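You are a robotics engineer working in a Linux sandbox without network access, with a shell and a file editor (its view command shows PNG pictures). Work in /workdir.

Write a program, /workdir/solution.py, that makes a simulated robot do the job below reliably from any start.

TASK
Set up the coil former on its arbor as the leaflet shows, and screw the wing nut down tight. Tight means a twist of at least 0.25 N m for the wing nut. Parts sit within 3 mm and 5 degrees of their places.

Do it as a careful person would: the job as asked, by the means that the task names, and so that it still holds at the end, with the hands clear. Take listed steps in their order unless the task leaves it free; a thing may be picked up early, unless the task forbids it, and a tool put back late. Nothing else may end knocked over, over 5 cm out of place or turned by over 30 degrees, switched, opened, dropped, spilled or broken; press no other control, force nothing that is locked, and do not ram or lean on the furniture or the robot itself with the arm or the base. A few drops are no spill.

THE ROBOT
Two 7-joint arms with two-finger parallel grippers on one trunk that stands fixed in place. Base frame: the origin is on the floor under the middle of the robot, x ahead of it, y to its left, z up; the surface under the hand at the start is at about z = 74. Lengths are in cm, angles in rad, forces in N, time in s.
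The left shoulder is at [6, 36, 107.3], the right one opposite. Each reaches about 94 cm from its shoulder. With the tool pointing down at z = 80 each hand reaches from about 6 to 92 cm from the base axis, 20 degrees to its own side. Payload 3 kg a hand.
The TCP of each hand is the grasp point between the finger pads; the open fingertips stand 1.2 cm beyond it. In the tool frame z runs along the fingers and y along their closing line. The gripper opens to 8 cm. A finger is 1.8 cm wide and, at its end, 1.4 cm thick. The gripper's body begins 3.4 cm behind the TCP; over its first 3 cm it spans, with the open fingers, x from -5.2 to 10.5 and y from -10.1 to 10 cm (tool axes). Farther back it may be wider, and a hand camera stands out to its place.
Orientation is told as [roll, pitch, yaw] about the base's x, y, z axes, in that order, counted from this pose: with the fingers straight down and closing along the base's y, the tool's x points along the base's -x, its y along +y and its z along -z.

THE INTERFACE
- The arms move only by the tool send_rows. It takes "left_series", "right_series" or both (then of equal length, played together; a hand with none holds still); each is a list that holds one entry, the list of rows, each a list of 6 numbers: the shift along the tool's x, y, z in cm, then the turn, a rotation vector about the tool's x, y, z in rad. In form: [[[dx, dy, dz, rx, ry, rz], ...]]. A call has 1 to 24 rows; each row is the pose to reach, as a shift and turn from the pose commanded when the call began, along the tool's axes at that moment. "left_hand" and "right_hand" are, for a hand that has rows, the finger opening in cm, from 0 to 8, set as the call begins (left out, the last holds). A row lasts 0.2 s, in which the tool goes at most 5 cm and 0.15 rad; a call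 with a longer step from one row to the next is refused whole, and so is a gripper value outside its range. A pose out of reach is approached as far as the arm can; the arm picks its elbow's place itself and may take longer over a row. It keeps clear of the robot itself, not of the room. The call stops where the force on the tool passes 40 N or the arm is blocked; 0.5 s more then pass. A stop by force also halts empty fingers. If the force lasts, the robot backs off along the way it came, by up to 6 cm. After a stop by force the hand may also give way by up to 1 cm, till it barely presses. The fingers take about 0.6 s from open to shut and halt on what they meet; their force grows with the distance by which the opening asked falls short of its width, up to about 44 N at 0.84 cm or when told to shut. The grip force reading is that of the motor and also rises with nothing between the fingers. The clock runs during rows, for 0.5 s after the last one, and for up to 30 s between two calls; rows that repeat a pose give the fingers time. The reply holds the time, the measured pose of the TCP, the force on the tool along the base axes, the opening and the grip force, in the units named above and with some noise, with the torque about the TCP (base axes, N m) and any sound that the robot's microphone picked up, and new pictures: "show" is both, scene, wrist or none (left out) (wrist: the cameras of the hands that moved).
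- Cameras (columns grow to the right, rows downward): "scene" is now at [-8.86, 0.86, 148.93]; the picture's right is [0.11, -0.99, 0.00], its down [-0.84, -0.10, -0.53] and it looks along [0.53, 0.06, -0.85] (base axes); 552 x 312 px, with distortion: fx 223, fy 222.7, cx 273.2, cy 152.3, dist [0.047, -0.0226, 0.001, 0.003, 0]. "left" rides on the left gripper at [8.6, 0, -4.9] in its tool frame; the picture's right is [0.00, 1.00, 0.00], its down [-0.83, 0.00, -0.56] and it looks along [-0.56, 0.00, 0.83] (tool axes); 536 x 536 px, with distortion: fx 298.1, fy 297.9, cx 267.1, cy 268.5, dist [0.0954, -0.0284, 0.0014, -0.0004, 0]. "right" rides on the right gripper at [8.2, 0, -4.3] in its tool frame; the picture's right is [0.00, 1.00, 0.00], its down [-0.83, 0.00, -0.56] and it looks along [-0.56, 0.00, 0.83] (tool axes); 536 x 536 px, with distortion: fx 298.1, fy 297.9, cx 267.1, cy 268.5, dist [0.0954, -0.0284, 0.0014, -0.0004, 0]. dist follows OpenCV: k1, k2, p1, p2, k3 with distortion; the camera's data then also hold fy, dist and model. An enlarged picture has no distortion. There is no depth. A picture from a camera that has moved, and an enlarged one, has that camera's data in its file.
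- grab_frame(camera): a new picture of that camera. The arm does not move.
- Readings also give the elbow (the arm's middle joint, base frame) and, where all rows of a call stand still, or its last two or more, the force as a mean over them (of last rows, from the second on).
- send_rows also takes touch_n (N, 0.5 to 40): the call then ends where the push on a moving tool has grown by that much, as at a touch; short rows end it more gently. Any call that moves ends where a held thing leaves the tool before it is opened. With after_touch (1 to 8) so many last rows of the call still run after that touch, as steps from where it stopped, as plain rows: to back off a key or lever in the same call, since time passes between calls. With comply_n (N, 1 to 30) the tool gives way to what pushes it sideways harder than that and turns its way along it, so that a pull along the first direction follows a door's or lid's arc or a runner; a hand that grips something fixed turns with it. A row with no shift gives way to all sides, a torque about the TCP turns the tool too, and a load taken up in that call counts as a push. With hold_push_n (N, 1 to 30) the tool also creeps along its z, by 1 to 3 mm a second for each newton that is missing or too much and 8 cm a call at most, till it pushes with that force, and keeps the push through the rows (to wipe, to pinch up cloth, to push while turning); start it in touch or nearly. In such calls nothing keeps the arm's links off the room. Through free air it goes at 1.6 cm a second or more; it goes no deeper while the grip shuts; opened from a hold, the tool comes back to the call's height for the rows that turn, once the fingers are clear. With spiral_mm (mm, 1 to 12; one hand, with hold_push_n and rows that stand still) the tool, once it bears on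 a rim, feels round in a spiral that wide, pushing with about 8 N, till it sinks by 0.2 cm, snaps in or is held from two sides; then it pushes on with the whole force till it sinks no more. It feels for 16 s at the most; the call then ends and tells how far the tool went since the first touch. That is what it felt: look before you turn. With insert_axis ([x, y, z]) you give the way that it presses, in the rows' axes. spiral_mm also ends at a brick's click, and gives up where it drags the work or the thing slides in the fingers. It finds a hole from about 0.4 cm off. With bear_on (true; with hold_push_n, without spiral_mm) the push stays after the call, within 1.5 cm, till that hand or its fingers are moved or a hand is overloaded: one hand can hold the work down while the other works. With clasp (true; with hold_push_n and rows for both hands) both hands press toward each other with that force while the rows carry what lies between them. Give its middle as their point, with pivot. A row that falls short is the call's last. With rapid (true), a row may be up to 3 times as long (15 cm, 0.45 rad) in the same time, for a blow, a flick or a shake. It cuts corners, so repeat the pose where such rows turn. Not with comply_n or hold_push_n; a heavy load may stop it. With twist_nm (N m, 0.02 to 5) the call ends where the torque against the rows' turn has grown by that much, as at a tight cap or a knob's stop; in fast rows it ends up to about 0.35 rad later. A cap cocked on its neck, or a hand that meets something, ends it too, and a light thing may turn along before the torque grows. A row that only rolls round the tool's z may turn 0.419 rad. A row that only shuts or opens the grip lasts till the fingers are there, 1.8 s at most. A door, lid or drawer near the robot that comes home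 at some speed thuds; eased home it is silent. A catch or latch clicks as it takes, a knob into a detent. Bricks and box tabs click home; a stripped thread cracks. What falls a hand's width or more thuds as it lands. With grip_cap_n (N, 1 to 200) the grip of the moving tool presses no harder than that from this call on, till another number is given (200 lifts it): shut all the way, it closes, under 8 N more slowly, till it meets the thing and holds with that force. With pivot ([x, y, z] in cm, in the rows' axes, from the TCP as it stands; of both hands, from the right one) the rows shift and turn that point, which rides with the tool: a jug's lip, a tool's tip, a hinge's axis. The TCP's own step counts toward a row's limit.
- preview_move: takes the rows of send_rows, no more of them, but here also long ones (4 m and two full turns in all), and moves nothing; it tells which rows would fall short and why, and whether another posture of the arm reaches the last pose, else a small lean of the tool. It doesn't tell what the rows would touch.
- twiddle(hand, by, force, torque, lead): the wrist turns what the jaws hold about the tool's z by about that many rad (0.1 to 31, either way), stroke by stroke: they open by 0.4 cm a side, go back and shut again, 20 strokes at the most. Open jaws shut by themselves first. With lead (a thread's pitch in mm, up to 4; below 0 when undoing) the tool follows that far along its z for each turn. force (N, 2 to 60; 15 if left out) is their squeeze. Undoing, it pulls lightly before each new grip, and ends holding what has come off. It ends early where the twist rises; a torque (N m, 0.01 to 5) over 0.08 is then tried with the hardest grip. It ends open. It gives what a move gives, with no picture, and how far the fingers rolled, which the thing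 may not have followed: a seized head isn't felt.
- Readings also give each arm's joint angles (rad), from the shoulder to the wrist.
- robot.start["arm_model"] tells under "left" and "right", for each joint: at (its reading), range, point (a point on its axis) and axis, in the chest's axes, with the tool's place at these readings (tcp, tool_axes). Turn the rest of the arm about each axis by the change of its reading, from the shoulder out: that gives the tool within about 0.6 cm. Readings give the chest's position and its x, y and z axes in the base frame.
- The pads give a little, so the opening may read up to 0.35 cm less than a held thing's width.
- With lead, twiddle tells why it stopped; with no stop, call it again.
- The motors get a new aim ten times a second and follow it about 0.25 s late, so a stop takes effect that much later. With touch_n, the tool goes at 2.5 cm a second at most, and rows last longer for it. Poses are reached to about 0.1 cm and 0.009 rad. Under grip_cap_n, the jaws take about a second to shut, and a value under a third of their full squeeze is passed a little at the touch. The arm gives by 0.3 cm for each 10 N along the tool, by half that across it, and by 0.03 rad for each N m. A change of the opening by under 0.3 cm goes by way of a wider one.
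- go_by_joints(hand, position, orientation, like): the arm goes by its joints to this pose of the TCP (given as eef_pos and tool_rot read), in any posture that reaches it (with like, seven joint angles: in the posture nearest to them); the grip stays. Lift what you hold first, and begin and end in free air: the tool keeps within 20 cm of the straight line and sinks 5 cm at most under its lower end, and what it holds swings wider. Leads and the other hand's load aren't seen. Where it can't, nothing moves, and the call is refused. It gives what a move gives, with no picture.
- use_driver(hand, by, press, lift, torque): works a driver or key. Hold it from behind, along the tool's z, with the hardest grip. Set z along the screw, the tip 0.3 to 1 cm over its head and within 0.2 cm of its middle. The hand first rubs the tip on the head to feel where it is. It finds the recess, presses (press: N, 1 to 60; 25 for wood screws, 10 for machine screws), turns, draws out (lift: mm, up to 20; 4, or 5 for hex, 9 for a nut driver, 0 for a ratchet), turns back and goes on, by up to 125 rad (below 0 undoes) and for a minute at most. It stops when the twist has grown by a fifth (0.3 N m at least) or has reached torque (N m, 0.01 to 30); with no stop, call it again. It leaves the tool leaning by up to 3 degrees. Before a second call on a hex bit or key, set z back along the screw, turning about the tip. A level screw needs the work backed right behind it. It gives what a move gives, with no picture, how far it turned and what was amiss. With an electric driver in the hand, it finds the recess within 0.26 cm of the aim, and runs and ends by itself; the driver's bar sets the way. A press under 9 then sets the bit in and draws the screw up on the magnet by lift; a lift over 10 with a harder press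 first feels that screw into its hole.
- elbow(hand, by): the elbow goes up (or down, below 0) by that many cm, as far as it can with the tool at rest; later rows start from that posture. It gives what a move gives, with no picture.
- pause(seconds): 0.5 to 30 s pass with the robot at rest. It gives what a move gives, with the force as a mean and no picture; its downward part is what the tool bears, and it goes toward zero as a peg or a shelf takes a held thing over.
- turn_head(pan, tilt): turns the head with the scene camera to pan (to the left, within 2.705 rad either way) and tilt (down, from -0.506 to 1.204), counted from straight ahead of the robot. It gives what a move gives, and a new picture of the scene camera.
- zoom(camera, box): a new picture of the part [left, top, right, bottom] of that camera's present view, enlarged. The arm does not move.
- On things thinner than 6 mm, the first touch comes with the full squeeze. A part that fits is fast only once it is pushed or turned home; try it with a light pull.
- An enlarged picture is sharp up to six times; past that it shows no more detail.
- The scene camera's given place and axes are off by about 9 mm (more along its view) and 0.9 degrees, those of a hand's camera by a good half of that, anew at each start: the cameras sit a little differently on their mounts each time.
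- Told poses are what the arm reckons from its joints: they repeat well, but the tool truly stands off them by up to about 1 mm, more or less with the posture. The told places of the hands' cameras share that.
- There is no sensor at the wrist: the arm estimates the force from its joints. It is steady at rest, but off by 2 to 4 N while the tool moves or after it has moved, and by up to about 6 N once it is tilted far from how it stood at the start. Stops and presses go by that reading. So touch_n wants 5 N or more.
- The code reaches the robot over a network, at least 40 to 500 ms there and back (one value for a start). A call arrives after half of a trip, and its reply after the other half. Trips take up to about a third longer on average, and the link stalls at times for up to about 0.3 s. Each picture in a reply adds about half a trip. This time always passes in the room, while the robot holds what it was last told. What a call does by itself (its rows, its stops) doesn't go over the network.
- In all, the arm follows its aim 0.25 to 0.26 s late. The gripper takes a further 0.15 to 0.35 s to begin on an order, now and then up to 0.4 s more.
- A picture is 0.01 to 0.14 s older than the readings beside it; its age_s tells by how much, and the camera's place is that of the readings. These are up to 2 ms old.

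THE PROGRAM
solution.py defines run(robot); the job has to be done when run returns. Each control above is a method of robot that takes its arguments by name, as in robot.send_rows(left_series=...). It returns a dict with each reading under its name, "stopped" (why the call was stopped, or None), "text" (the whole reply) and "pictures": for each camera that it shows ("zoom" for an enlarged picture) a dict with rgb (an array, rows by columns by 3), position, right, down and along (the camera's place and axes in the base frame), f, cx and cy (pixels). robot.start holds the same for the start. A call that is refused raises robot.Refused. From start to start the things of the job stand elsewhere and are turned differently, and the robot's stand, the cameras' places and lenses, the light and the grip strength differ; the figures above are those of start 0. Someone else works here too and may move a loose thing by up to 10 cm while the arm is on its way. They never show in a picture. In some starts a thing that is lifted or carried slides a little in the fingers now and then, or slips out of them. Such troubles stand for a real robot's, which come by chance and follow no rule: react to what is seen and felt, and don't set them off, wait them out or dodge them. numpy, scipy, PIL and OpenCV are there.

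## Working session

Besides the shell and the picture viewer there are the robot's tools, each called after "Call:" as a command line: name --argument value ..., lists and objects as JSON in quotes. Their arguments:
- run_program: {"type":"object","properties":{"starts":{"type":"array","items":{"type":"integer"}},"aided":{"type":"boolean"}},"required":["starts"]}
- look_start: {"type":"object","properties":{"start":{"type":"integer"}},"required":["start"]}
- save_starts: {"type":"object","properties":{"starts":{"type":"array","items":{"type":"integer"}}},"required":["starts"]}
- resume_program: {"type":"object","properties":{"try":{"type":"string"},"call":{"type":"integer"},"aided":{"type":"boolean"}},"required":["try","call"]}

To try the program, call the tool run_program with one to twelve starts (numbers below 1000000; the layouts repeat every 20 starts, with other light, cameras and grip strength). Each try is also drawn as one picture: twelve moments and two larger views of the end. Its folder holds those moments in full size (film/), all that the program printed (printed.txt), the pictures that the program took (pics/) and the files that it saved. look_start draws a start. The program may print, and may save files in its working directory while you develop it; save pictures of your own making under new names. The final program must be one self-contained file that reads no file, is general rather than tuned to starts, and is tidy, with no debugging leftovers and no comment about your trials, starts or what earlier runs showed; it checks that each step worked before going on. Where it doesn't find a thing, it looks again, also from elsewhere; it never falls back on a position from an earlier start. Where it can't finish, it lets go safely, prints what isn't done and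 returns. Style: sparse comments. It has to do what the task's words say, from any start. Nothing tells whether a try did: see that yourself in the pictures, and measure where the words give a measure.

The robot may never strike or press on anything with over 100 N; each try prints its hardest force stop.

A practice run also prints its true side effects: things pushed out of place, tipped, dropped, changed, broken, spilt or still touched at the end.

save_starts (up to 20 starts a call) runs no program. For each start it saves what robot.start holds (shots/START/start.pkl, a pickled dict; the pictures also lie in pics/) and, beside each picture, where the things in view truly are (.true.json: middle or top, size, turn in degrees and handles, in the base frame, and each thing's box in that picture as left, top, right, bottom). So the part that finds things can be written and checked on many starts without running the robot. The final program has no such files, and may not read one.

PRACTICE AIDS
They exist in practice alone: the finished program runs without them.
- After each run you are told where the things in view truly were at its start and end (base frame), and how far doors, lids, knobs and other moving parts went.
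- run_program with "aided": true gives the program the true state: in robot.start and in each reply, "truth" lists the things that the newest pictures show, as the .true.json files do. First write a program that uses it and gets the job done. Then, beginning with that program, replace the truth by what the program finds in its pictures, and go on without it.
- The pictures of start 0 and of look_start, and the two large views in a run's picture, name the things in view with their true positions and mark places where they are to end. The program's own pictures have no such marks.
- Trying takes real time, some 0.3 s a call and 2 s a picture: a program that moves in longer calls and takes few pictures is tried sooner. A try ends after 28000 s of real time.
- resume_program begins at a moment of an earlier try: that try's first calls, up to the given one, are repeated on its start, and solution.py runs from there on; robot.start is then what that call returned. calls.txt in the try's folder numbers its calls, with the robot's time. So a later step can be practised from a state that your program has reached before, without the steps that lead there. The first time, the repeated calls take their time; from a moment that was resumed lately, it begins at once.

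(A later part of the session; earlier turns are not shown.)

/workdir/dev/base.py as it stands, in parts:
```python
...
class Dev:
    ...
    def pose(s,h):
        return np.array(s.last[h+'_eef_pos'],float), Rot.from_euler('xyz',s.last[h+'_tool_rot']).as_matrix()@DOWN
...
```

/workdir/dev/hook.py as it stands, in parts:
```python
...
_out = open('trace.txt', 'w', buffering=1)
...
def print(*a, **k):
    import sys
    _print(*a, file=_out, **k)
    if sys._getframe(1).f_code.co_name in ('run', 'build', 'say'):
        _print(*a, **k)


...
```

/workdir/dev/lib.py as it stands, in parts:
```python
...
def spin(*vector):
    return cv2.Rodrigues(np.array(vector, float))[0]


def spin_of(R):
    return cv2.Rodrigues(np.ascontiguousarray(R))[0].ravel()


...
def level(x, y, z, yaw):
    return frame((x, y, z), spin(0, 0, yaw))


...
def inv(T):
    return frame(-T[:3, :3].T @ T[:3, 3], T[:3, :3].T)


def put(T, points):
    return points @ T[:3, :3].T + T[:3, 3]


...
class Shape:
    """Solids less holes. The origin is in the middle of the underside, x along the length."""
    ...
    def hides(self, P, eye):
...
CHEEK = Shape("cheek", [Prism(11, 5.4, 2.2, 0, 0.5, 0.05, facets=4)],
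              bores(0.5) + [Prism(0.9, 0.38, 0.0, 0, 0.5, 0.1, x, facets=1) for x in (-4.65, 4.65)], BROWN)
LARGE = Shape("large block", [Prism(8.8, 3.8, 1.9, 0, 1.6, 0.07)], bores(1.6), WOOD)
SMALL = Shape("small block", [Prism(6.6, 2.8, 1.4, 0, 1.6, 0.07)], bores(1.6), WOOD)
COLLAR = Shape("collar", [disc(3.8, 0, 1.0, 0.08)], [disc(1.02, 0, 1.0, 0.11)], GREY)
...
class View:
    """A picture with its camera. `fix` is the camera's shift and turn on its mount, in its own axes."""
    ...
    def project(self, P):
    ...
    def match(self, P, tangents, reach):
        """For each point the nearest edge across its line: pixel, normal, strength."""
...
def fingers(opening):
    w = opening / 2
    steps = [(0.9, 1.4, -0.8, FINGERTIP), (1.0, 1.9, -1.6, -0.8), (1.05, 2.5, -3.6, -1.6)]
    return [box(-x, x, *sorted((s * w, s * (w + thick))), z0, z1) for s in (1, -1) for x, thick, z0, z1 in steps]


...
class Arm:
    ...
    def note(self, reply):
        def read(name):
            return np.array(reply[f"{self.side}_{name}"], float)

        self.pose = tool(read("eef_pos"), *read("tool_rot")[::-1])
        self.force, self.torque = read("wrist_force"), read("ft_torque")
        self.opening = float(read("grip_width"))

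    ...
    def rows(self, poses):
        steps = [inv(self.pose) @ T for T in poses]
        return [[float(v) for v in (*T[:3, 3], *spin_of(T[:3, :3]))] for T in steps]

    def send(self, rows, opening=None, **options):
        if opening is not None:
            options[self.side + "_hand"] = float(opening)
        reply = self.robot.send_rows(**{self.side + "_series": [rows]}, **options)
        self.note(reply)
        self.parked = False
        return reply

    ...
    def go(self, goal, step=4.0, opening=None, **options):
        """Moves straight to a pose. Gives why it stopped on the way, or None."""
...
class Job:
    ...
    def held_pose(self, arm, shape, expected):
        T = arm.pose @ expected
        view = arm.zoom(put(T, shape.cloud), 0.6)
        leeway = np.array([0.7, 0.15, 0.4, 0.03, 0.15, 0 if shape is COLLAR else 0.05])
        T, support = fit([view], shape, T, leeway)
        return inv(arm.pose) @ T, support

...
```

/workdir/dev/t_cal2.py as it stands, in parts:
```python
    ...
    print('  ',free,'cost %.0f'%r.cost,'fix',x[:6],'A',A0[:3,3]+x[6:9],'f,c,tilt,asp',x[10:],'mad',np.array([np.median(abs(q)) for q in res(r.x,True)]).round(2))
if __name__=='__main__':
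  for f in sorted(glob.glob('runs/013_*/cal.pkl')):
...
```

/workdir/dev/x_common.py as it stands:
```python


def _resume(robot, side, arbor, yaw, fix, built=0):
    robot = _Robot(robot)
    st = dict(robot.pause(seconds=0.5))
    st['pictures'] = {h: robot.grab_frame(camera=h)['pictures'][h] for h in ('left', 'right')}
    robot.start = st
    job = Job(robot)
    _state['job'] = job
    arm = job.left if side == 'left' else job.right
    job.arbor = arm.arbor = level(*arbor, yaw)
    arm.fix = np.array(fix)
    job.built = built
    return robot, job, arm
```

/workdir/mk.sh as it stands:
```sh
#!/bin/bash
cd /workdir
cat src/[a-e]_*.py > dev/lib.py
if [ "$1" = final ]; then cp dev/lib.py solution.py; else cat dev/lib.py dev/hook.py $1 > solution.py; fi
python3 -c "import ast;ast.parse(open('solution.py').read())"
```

View /workdir/pics/t.png

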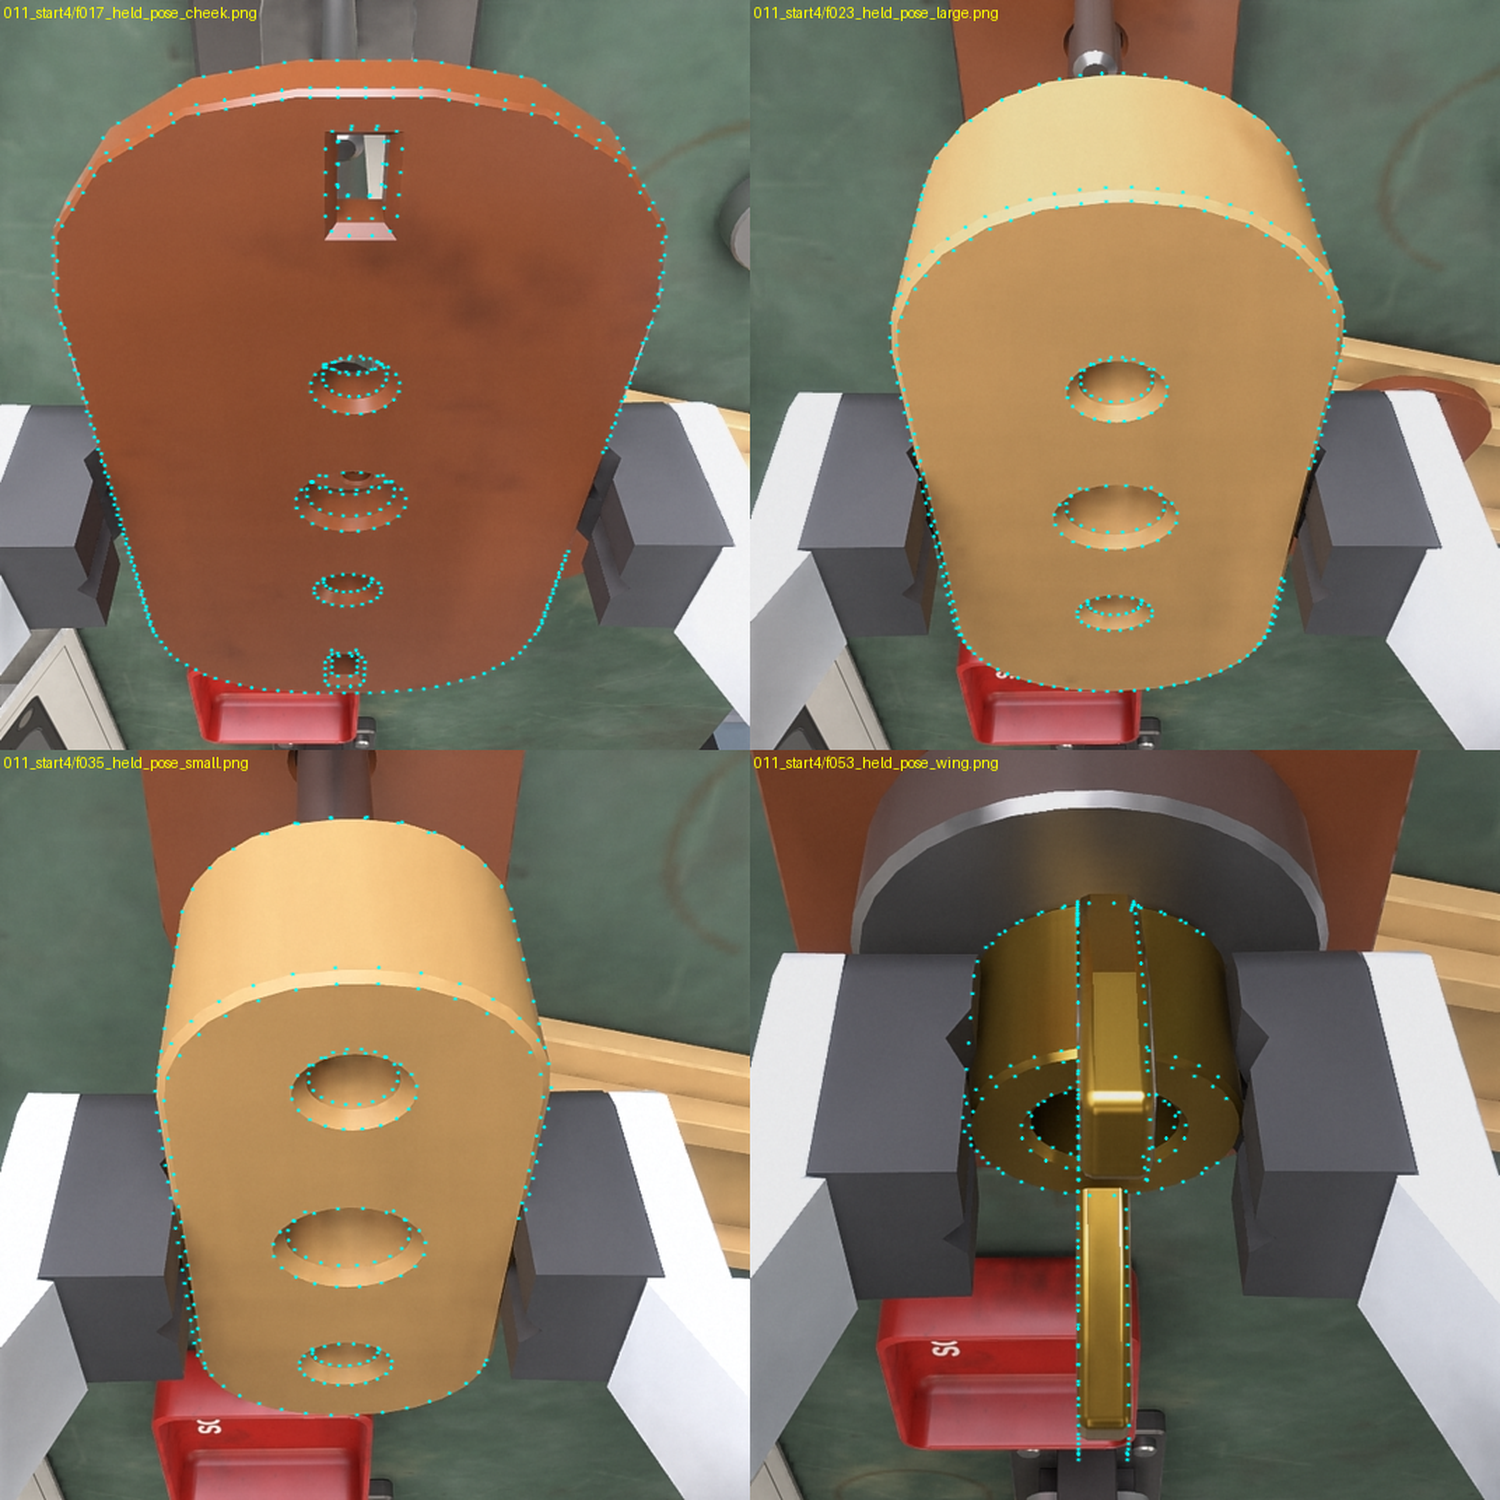

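```bash
cd /workdir; cat > dev/t_shape.py <<'EOF'
import sys,glob,pickle,time; sys.path.insert(0,'dev')
from lib import *
np.set_printoptions(precision=3,suppress=True,linewidth=200)
L=pickle.load(open('runs/011_start4/log.pkl','rb'))
def mkview(e):
    v=View(e['picture']); v.pose=e['pose']; v.eye=v.pose[:3,3]
    b=e['blinds'][0]; v.blinds=[(Shape('f',fingers(2*(b[2][1]-0.7))),b[1])]
    return v
if __name__=='__main__':
  for sh in (CHEEK,LARGE,SMALL,COLLAR):
    for e in [e for e in L if e['shape']==sh.name and 'held' in e['name']][:3]:
        v=mkview(e); T=e['S']; eye=put(inv(T),v.eye); line=e['name']+' '
        for k,(P,t) in enumerate(sh.rims):
            seen=~sh.hides(P,eye)&~v.blinds[0][0].hides(put(inv(v.blinds[0][1])@T,P),put(inv(v.blinds[0][1]),v.eye))
            P,t=P[seen],t[seen]
            if len(P)<5: continue
            W=put(T,P); m=v.match(W,t@T[:3,:3].T,1.5); r=((m[0]-v.project(W))*m[1]).sum(1)
            out=np.c_[t[:,1],-t[:,0],0*t[:,0]]
            g=((v.project(put(T,P+0.01*out))-v.project(W))*m[1]).sum(1)/0.01
            ok=m[2]>0.4
            if ok.sum()>4: line+=f' [{k}] {np.median(r[ok]/g[ok]):+.3f}({ok.sum()})'
        print(line)
EOF
python3 dev/t_shape.py; python3 - <<'EOF'
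import pickle,cv2,numpy as np
L={e['name']:e for e in pickle.load(open('/workdir/runs/011_start4/log.pkl','rb'))}
ims=[]
for n in L:
    if n.startswith(('f018','f024','f049','f048','f047','f046','f045')): print(n)
a=L['f018_held_pose_cheek']['picture']['rgb']; b=L['f024_held_pose_large']['picture']['rgb']
cv2.imwrite('/workdir/pics/t.png',cv2.resize(np.hstack([a,b])[...,::-1],None,fx=1.6,fy=1.6,interpolation=cv2.INTER_CUBIC))
EOF
```

```text
f016_held_pose_cheek  [0] +0.004(126) [1] -0.007(90) [2] +0.002(19) [4] -0.000(18) [5] +0.032(15) [6] -0.030(8) [7] -0.003(6) [8] -0.000(20) [9] +0.035(12) [12] -0.000(18) [13] +0.001(20) [14] -0.019(8) [15] -0.003(6) [16] +0.007(12) [17] +0.006(12) [18] +0.007(7) [20] +0.008(15) [21] -0.000(10)
f017_held_pose_cheek  [0] +0.003(125) [1] -0.005(87) [2] +0.002(19) [4] +0.000(19) [5] +0.029(16) [6] -0.022(8) [7] -0.013(6) [8] -0.003(19) [9] +0.037(12) [12] -0.001(19) [13] +0.020(20) [14] -0.002(8) [15] -0.006(6) [16] +0.006(14) [17] +0.006(11) [18] +0.007(7) [20] +0.009(16) [21] +0.004(10)
f018_held_pose_cheek  [0] +0.003(119) [1] -0.005(90) [2] +0.004(19) [4] +0.002(13) [5] +0.007(13) [12] -0.000(13) [13] -0.006(14) [16] +0.006(12) [17] +0.005(12) [18] +0.006(8) [20] -0.024(6) [21] +0.046(6)
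f022_held_pose_large  [0] -0.002(110) [1] -0.009(77) [2] +0.003(27) [4] -0.002(19) [5] +0.034(16) [8] -0.006(20) [9] +0.028(12) [12] -0.004(20) [13] +0.004(20)
f023_held_pose_large  [0] +0.003(100) [1] -0.010(76) [2] +0.004(27) [4] -0.002(20) [5] +0.026(16) [8] -0.005(20) [9] +0.032(12) [12] -0.001(19) [13] +0.012(18)
f024_held_pose_large  [0] +0.003(100) [1] -0.010(76) [2] +0.004(27) [4] -0.004(20) [5] +0.026(16) [8] +0.000(19) [9] +0.029(12) [12] -0.003(20) [13] +0.011(20)
f034_held_pose_small  [0] +0.000(57) [1] -0.007(43) [2] +0.005(15) [3] +0.003(6) [4] -0.004(19) [5] +0.023(14) [8] -0.006(20) [9] +0.030(12) [12] -0.005(20) [13] -0.004(17)
f035_held_pose_small  [0] -0.001(56) [1] -0.009(43) [2] +0.005(15) [3] +0.002(6) [4] -0.005(20) [5] +0.011(15) [8] -0.001(18) [9] +0.035(12) [12] -0.005(20) [13] -0.017(14)
f036_held_pose_small  [0] +0.001(55) [1] -0.010(42) [2] +0.005(15) [3] +0.002(6) [4] -0.005(20) [5] +0.025(16) [8] -0.006(19) [9] +0.026(12) [12] -0.006(20) [13] -0.019(18)
f046_held_pose_collar  [0] -0.004(64) [1] +0.001(37) [2] +0.002(27) [3] +0.001(15) [4] +0.011(19) [5] +0.023(16)
f047_held_pose_collar  [0] -0.004(55) [1] +0.001(30) [2] -0.000(29) [3] +0.001(14) [4] +0.011(19) [5] +0.019(17)
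f048_held_pose_collar  [0] -0.003(56) [1] +0.001(34) [2] +0.000(29) [3] +0.000(14) [4] +0.011(19) [5] +0.021(17)
f018_held_pose_cheek
f024_held_pose_large
f045_lying_collar
f046_held_pose_collar
f047_held_pose_collar
f048_held_pose_collar
f049_build_collar
```

View /workdir/pics/t.png

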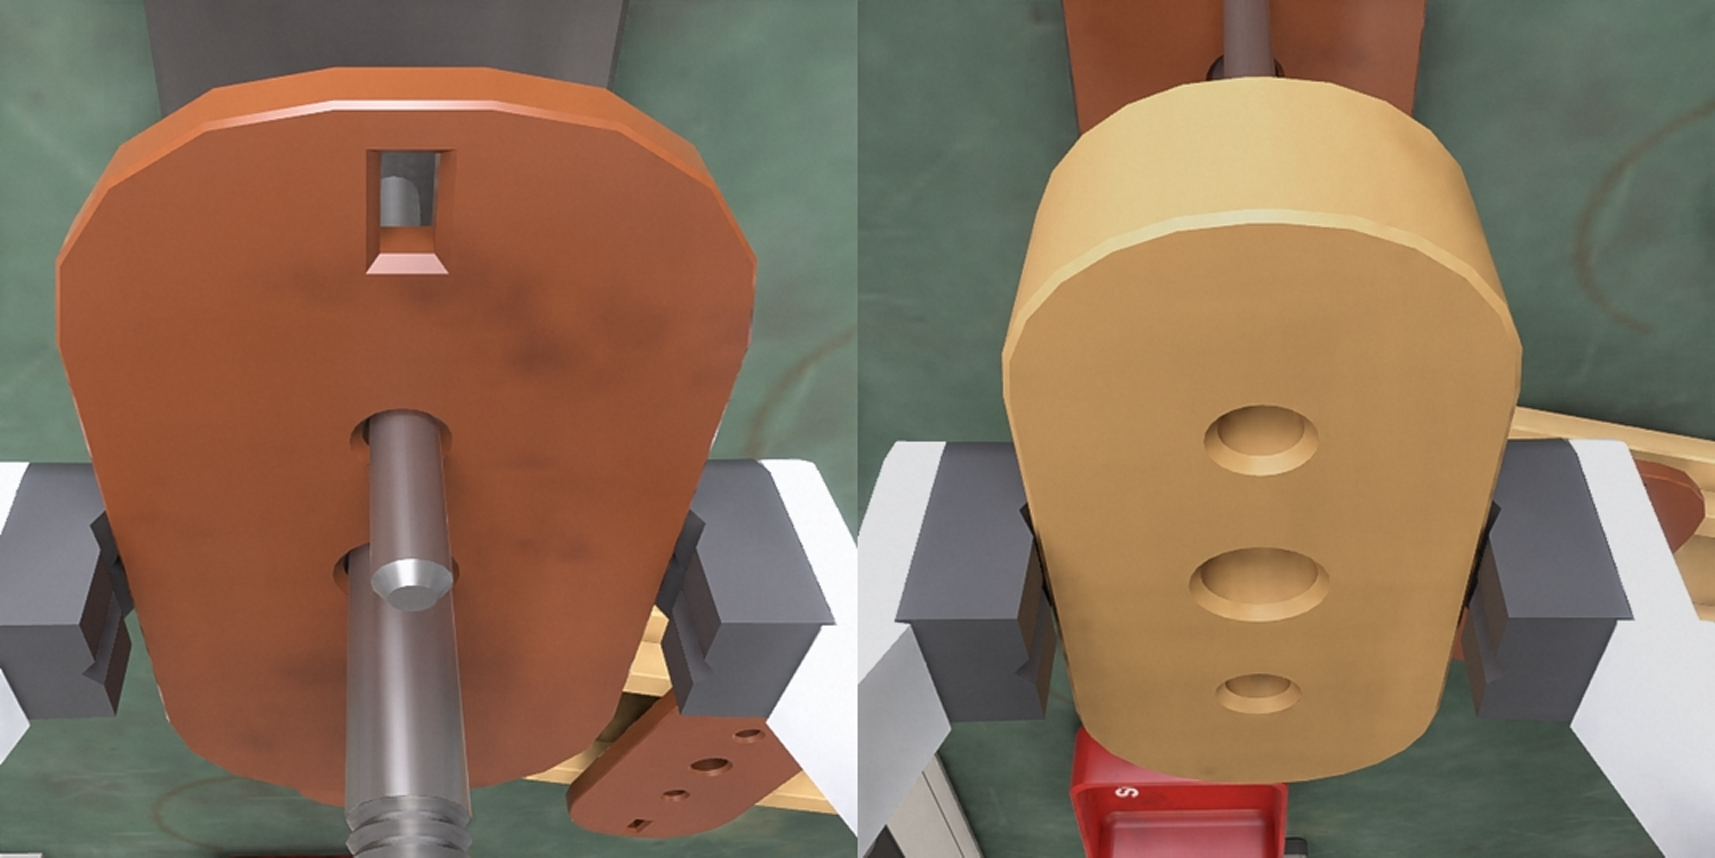

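```bash
cd /workdir; cat > dev/x1.py <<'EOF'


def run(robot):
    robot, job, arm = _resume(robot, 'right', (45.86, 3.971, 74.045), -1.5676, [-0.205, -0.126, 0.77, 0.002, -0.002, 0.001], 1)
    held = inv(arm.pose) @ arm.arbor @ level(0, 0, 12.1, np.pi)
    held, _ = job.held_pose(arm, LARGE, held)
    def where(tag):
        Q = inv(arm.arbor) @ arm.pose @ held
        print(tag, f'{Q[:3,3]} rot {spin_of(Q[:3,:3] @ spin(0,0,np.pi))} F {arm.force @ arm.arbor[:3,:3]}', file=_out) if 0 else _out.write(f'W {tag} {Q[:3,3]} rot {spin_of(Q[:3,:3] @ spin(0,0,np.pi))} F {arm.force @ arm.arbor[:3,:3]}\n')
    at = lambda x, y, z, yaw=0: arm.arbor @ level(x, y, z, np.pi + yaw) @ inv(held)
    for goal in [(10, -10, 16, -1), (0, 0, 14), (0, 0, 12)]:
        arm.go(at(*goal)); where(f'go {goal}')
        for k in range(3):
            arm.note(robot.pause(seconds=0.5)); where('  pause')
    for d in [(0.05, 0), (0.05, 0), (0.05, 0), (-0.05, 0), (-0.05, 0), (-0.05, 0), (0, 0.05), (0, 0.05), (0, 0.05), (0, -0.05), (0, -0.05), (0, -0.05)]:
        arm.send([[*d, 0, 0, 0, 0]] * 2); where(f'step {d}')
    for k in range(5):
        arm.send(arm.rows([at(0.1, 0, 11.6)] * 2)); where('fix')
    held, _ = job.held_pose(arm, LARGE, held)
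    for z in (10.3, 9.5, 8.5, 7.5, 6.5):
        arm.go(at(0.1, 0, z), 0.3); where(f'down {z}')
        arm.note(robot.pause(seconds=0.5)); where('  pause')
        job.held_pose(arm, LARGE, held)
EOF
./mk.sh "dev/x_common.py dev/x1.py"
```

```text
(no output)
```

Call:
resume_program --try "011_start4" --call 60

```text
start 4: the program ran to its end; ended at 122 s after 49 calls; force stops 0; side effects: cf large is still touched; picture: runs/014_start4/film.png
truly, at the start (base frame, cm): former cheek middle [28.1, 26.5, 75.9], turned -108.0 degrees; large former block middle [38.0, -6.2, 74.8], turned -156.0 degrees; former cheek middle [36.5, 24.0, 75.9], turned -106.0 degrees; small former block middle [29.9, 3.5, 74.8], turned -16.0 degrees; former cheek middle [45.0, 21.6, 75.9], turned -104.0 degrees; clamp collar middle [32.4, 10.7, 74.5], turned -151.0 degrees; wing nut middle [26.6, -19.7, 75.2], turned 64.0 degrees; clutch spindle middle [46.0, 57.3, 79.6], turned -90.0 degrees; gear cover middle [46.0, 59.0, 79.8], turned -90.0 degrees; scrap tray middle [48.5, 43.0, 75.2], turned -90.0 degrees; stripped gear middle [46.0, 59.7, 78.6], turned -90.0 degrees; gearbox leaflet middle [68.4, 59.0, 87.3], turned -90.0 degrees; coil former leaflet middle [68.7, 1.5, 87.3], turned -91.0 degrees; cheek rest middle [36.5, 24.0, 74.8], turned -106.0 degrees; new gear middle [47.0, 73.5, 77.0], turned -90.0 degrees; gear block middle [47.0, 73.5, 74.9], turned -90.0 degrees
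truly, at the end (base frame, cm): former cheek middle [46.0, 4.0, 78.4], turned -90.0 degrees; large former block middle [46.0, 4.0, 81.1], turned -90.0 degrees; former cheek middle [36.5, 24.0, 75.9], turned -106.0 degrees; small former block middle [29.9, 3.5, 74.8], turned -16.0 degrees; former cheek middle [45.0, 21.6, 75.9], turned -104.0 degrees; clamp collar middle [32.4, 10.7, 74.5], turned -151.0 degrees; wing nut middle [26.6, -19.7, 75.2], turned 64.0 degrees; coil former leaflet middle [68.7, 1.5, 87.3], turned -91.0 degrees; cheek rest middle [36.5, 24.0, 74.8], turned -106.0 degrees; gear cover middle [46.0, 59.0, 79.8], turned -90.0 degrees; clutch spindle middle [46.0, 57.3, 79.6], turned -90.0 degrees; stripped gear middle [46.0, 59.7, 78.6], turned -90.0 degrees; scrap tray middle [48.5, 43.0, 75.2], turned -90.0 degrees; new gear middle [47.0, 73.5, 77.0], turned -90.0 degrees
```

```bash
cd /workdir; grep -E "^W|held_pose_" runs/014_start4/trace.txt | cut -c1-150
```

```text
    f001_held_pose_large sup 0.86 [-0.021 -0.098 12.172] yaw 3.138 tilt 0.003 moved [0.02 0.1  0.07] [-0.003  0.001 -0.004]
W go (10, -10, 16, -1) [ 9.953 -9.899 15.943] rot [-0.005  0.004 -0.999] F [-1.999  0.406 -0.5  ]
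W   pause [ 9.963 -9.909 15.933] rot [-0.005  0.004 -0.997] F [-1.698  0.605 -0.6  ]
W   pause [ 9.963 -9.909 15.933] rot [-0.005  0.004 -0.997] F [-1.697  0.805 -0.6  ]
W   pause [ 9.963 -9.909 15.933] rot [-0.005  0.004 -0.997] F [-1.598  0.605 -0.9  ]
W go (0, 0, 14) [ 0.083 -0.035 13.943] rot [-0.001 -0.003 -0.002] F [-0.399  0.201  0.   ]
W   pause [ 0.082 -0.035 13.953] rot [-0.001 -0.003 -0.004] F [-0.5    0.102  0.5  ]
W   pause [ 0.082 -0.035 13.953] rot [-0.001 -0.003 -0.004] F [-0.401 -0.199  0.6  ]
W   pause [ 0.082 -0.035 13.953] rot [-0.001 -0.003 -0.004] F [-0.501 -0.398  0.7  ]
W go (0, 0, 12) [-0.026 -0.031 12.032] rot [ 0.001 -0.003  0.005] F [-0.196  1.401 -0.7  ]
W   pause [-0.026 -0.021 12.052] rot [ 0.001 -0.003  0.005] F [-0.595  1.502 -0.5  ]
W   pause [-0.026 -0.021 12.042] rot [ 0.001 -0.003  0.005] F [-0.496  1.202 -0.5  ]
W   pause [-0.026 -0.021 12.042] rot [ 0.001 -0.003  0.005] F [-0.497  1.002 -0.5  ]
W step (0.05, 0) [-0.026 -0.021 12.042] rot [ 0.001 -0.003  0.005] F [-0.596  1.102 -0.4  ]
W step (0.05, 0) [ 0.044 -0.001 12.012] rot [ 0.001 -0.003  0.005] F [-1.097  1.004 -0.2  ]
W step (0.05, 0) [ 0.044 -0.011 12.012] rot [ 0.001 -0.003  0.005] F [-1.096  1.104 -0.2  ]
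W step (-0.05, 0) [ 0.044 -0.011 12.012] rot [ 0.001 -0.003  0.005] F [-1.197  0.804 -0.2  ]
W step (-0.05, 0) [ 0.044 -0.011 12.012] rot [ 0.001 -0.003  0.005] F [-1.097  0.904  0.   ]
W step (-0.05, 0) [-0.046 -0.031 11.992] rot [ 0.001 -0.003  0.005] F [-0.998  0.703 -0.5  ]
W step (0, 0.05) [-0.046 -0.031 11.992] rot [ 0.001 -0.003  0.005] F [-0.998  0.703 -0.5  ]
W step (0, 0.05) [-0.037 -0.141 11.992] rot [ 0.001 -0.003  0.005] F [-0.599  0.402 -0.6  ]
W step (0, 0.05) [-0.037 -0.131 11.992] rot [ 0.001 -0.003  0.005] F [-0.698  0.502 -0.8  ]
W step (0, -0.05) [-0.037 -0.131 11.992] rot [ 0.001 -0.003  0.005] F [-0.498  0.502 -0.8  ]
W step (0, -0.05) [-0.036 -0.021 11.982] rot [ 0.001 -0.003  0.005] F [-0.499  0.302 -0.7  ]
W step (0, -0.05) [-0.036 -0.021 11.992] rot [ 0.001 -0.003  0.005] F [-0.6    0.102 -0.6  ]
W fix [ 0.083 -0.012 11.642] rot [ 0.001 -0.003 -0.004] F [-1.7   -0.095  0.5  ]
W fix [ 0.078 -0.012 11.622] rot [ 0.001  0.006 -0.004] F [-2.1   -0.093  0.1  ]
W fix [ 0.114  0.064 11.604] rot [-0.008 -0.003  0.005] F [-1.602 -0.595  0.1  ]
W fix [ 0.112 -0.011 11.582] rot [ 0.001 -0.002  0.005] F [-1.2    0.104 -0.7  ]
W fix [ 0.098 -0.002 11.572] rot [ 0.001  0.006 -0.003] F [-1.799  0.306 -0.4  ]
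    f002_held_pose_large sup 0.86 [ 0.104 -0.033 11.572] yaw 3.138 tilt 0.007 moved [-0.01  0.03  0.  ] [-0.001  0.    -0.001]
W down 10.3 [ 0.098 -0.073 10.293] rot [ 0.002 -0.003 -0.005] F [-1.101 -0.296  0.1  ]
W   pause [ 0.088 -0.073 10.313] rot [ 0.002 -0.003 -0.005] F [-1.399  0.204  0.   ]
    f003_held_pose_large sup 0.86 [ 0.092  0.019 10.324] yaw 3.137 tilt 0.004 moved [-0.   -0.09  0.01] [-0. -0.  0.]
W down 9.5 [0.088 0.018 9.523] rot [ 0.002 -0.002  0.004] F [-1.499  0.205  0.9  ]
W   pause [0.088 0.018 9.523] rot [ 0.002 -0.002  0.004] F [-1.499  0.205  0.9  ]
    f004_held_pose_large sup 0.86 [0.095 0.061 9.524] yaw -3.136 tilt 0.004 moved [-0.01 -0.04  0.  ] [-0.     0.001  0.001]
W down 8.5 [0.129 0.028 8.503] rot [ 0.002 -0.002  0.004] F [-1.303 -0.996  0.2  ]
W   pause [0.129 0.028 8.513] rot [ 0.002 -0.002  0.004] F [-1.204 -1.096  0.1  ]
    f005_held_pose_large sup 0.82 [0.115 0.04  8.493] yaw -3.137 tilt 0.004 moved [ 0.01 -0.01 -0.02] [-0.     0.001  0.   ]
W down 7.5 [0.127 0.002 7.544] rot [-0.007 -0.001 -0.005] F [-1.397  1.004 -0.4  ]
W   pause [0.127 0.002 7.554] rot [-0.007 -0.001 -0.005] F [-1.497  0.805 -0.6  ]
    f006_held_pose_large sup 0.79 [0.136 0.022 7.561] yaw 3.137 tilt 0.007 moved [-0.01 -0.02  0.01] [ 0.     0.001 -0.   ]
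W down 6.5 [0.084 0.017 6.432] rot [ 0.002  0.006 -0.005] F [-0.602 -0.598  1.   ]
W   pause [0.084 0.017 6.442] rot [ 0.002  0.006 -0.005] F [-0.801 -0.397  0.6  ]
    f007_held_pose_large sup 0.71 [0.1   0.054 6.472] yaw 3.138 tilt 0.007 moved [-0.02 -0.04  0.03] [-0.001  0.     0.001]
```

```bash
cd /workdir; cat > /tmp/a.py <<'EOF'
import sys,pickle; sys.path.insert(0,'dev')
from lib import *
np.set_printoptions(precision=3,suppress=True,linewidth=200)
for run in ('011','014'):
  for e in pickle.load(open(f'runs/{run}_start4/log.pkl','rb')):
    if 'held' not in e['name']: continue
    v=View(e['picture']); M=inv(e['blinds'][0][1])@v.told
    H=inv(v.told)@e['S']
    print(e['name'][:22].ljust(22),M[:3,3],spin_of(M[:3,:3]),'| part in cam',H[:3,3], 'cx',e['picture']['cx'],e['picture']['cy'],e['picture']['f'])
EOF
python3 /tmp/a.py
```

```text
f016_held_pose_cheek   [ 8.7    0.075 -4.942] [-0.47  -0.467  1.521] | part in cam [0.017 3.96  9.611] cx 241.4 85.4 529.4
f017_held_pose_cheek   [ 8.68   0.113 -4.935] [-0.469 -0.468  1.52 ] | part in cam [0.015 3.958 9.606] cx 234.9 82.3 531.5
f018_held_pose_cheek   [ 8.68   0.095 -4.925] [-0.469 -0.469  1.519] | part in cam [0.016 3.959 9.607] cx 231.6 81.6 532.5
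f022_held_pose_large   [ 8.746 -0.006 -4.913] [-0.469 -0.467  1.52 ] | part in cam [ 0.007  3.409 10.282] cx 241.8 53.6 580.9
f023_held_pose_large   [ 8.681  0.111 -4.922] [-0.471 -0.468  1.52 ] | part in cam [ 0.009  3.406 10.281] cx 243.3 55.3 579.2
f024_held_pose_large   [ 8.666  0.091 -4.905] [-0.469 -0.468  1.519] | part in cam [ 0.009  3.408 10.282] cx 233.3 49.7 581.4
f028_held_pose_cheek   [ 8.728  0.074 -4.885] [-0.471 -0.469  1.52 ] | part in cam [0.019 3.938 9.583] cx 246.5 83.8 529.1
f029_held_pose_cheek   [ 8.65   0.081 -4.903] [-0.47  -0.468  1.52 ] | part in cam [0.018 3.936 9.579] cx 236.2 87.6 528.0
f030_held_pose_cheek   [ 8.67   0.096 -4.944] [-0.471 -0.467  1.519] | part in cam [0.02  3.936 9.579] cx 235.9 82.3 532.6
f034_held_pose_small   [ 8.513  0.096 -4.939] [-0.467 -0.468  1.519] | part in cam [0.023 3.256 9.897] cx 232.8 -22.4 687.9
f035_held_pose_small   [ 8.66   0.109 -4.944] [-0.468 -0.468  1.519] | part in cam [0.016 3.252 9.897] cx 226.5 -20.9 684.7
f036_held_pose_small   [ 8.68   0.129 -4.927] [-0.47  -0.469  1.519] | part in cam [0.017 3.253 9.897] cx 224.4 -10.4 676.5
f040_held_pose_cheek   [ 8.685  0.092 -4.947] [-0.469 -0.468  1.52 ] | part in cam [0.017 4.014 9.564] cx 246.8 78.9 532.6
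f041_held_pose_cheek   [ 8.69   0.107 -4.92 ] [-0.47  -0.468  1.521] | part in cam [0.018 4.012 9.565] cx 233.5 76.4 533.7
f042_held_pose_cheek   [ 8.67   0.126 -4.927] [-0.468 -0.469  1.521] | part in cam [0.016 4.014 9.563] cx 232.6 77.1 533.7
f046_held_pose_collar  [ 8.72  -0.065 -4.913] [-0.468 -0.467  1.521] | part in cam [ 0.017  3.62  10.013] cx 237.7 -130.1 906.1
f047_held_pose_collar  [ 8.699  0.099 -4.943] [-0.47  -0.469  1.52 ] | part in cam [ 0.018  3.416 10.291] cx 240.7 -127.3 903.4
f048_held_pose_collar  [ 8.68   0.111 -4.925] [-0.471 -0.468  1.519] | part in cam [ 0.02   3.417 10.294] cx 222.3 -113.9 931.7
f052_held_pose_wing    [ 8.69   0.062 -4.922] [-0.47  -0.468  1.52 ] | part in cam [0.005 3.573 9.871] cx 235.1 -188.6 837.3
f053_held_pose_wing    [ 8.672  0.113 -4.927] [-0.471 -0.467  1.521] | part in cam [-0.002  3.562  9.844] cx 229.5 -173.1 819.5
f054_held_pose_wing    [ 8.631  0.083 -4.937] [-0.469 -0.469  1.518] | part in cam [0.031 3.621 9.814] cx 225.5 -175.1 821.7Traceback (most recent call last):
  File "/tmp/a.py", line 5, in <module>
    for e in pickle.load(open(f'runs/{run}_start4/log.pkl','rb')):
                         ~~~~^^^^^^^^^^^^^^^^^^^^^^^^^^^^^^^^^^^
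FileNotFoundError: [Errno 2] No such file or directory: 'runs/014_start4/log.pkl'
```

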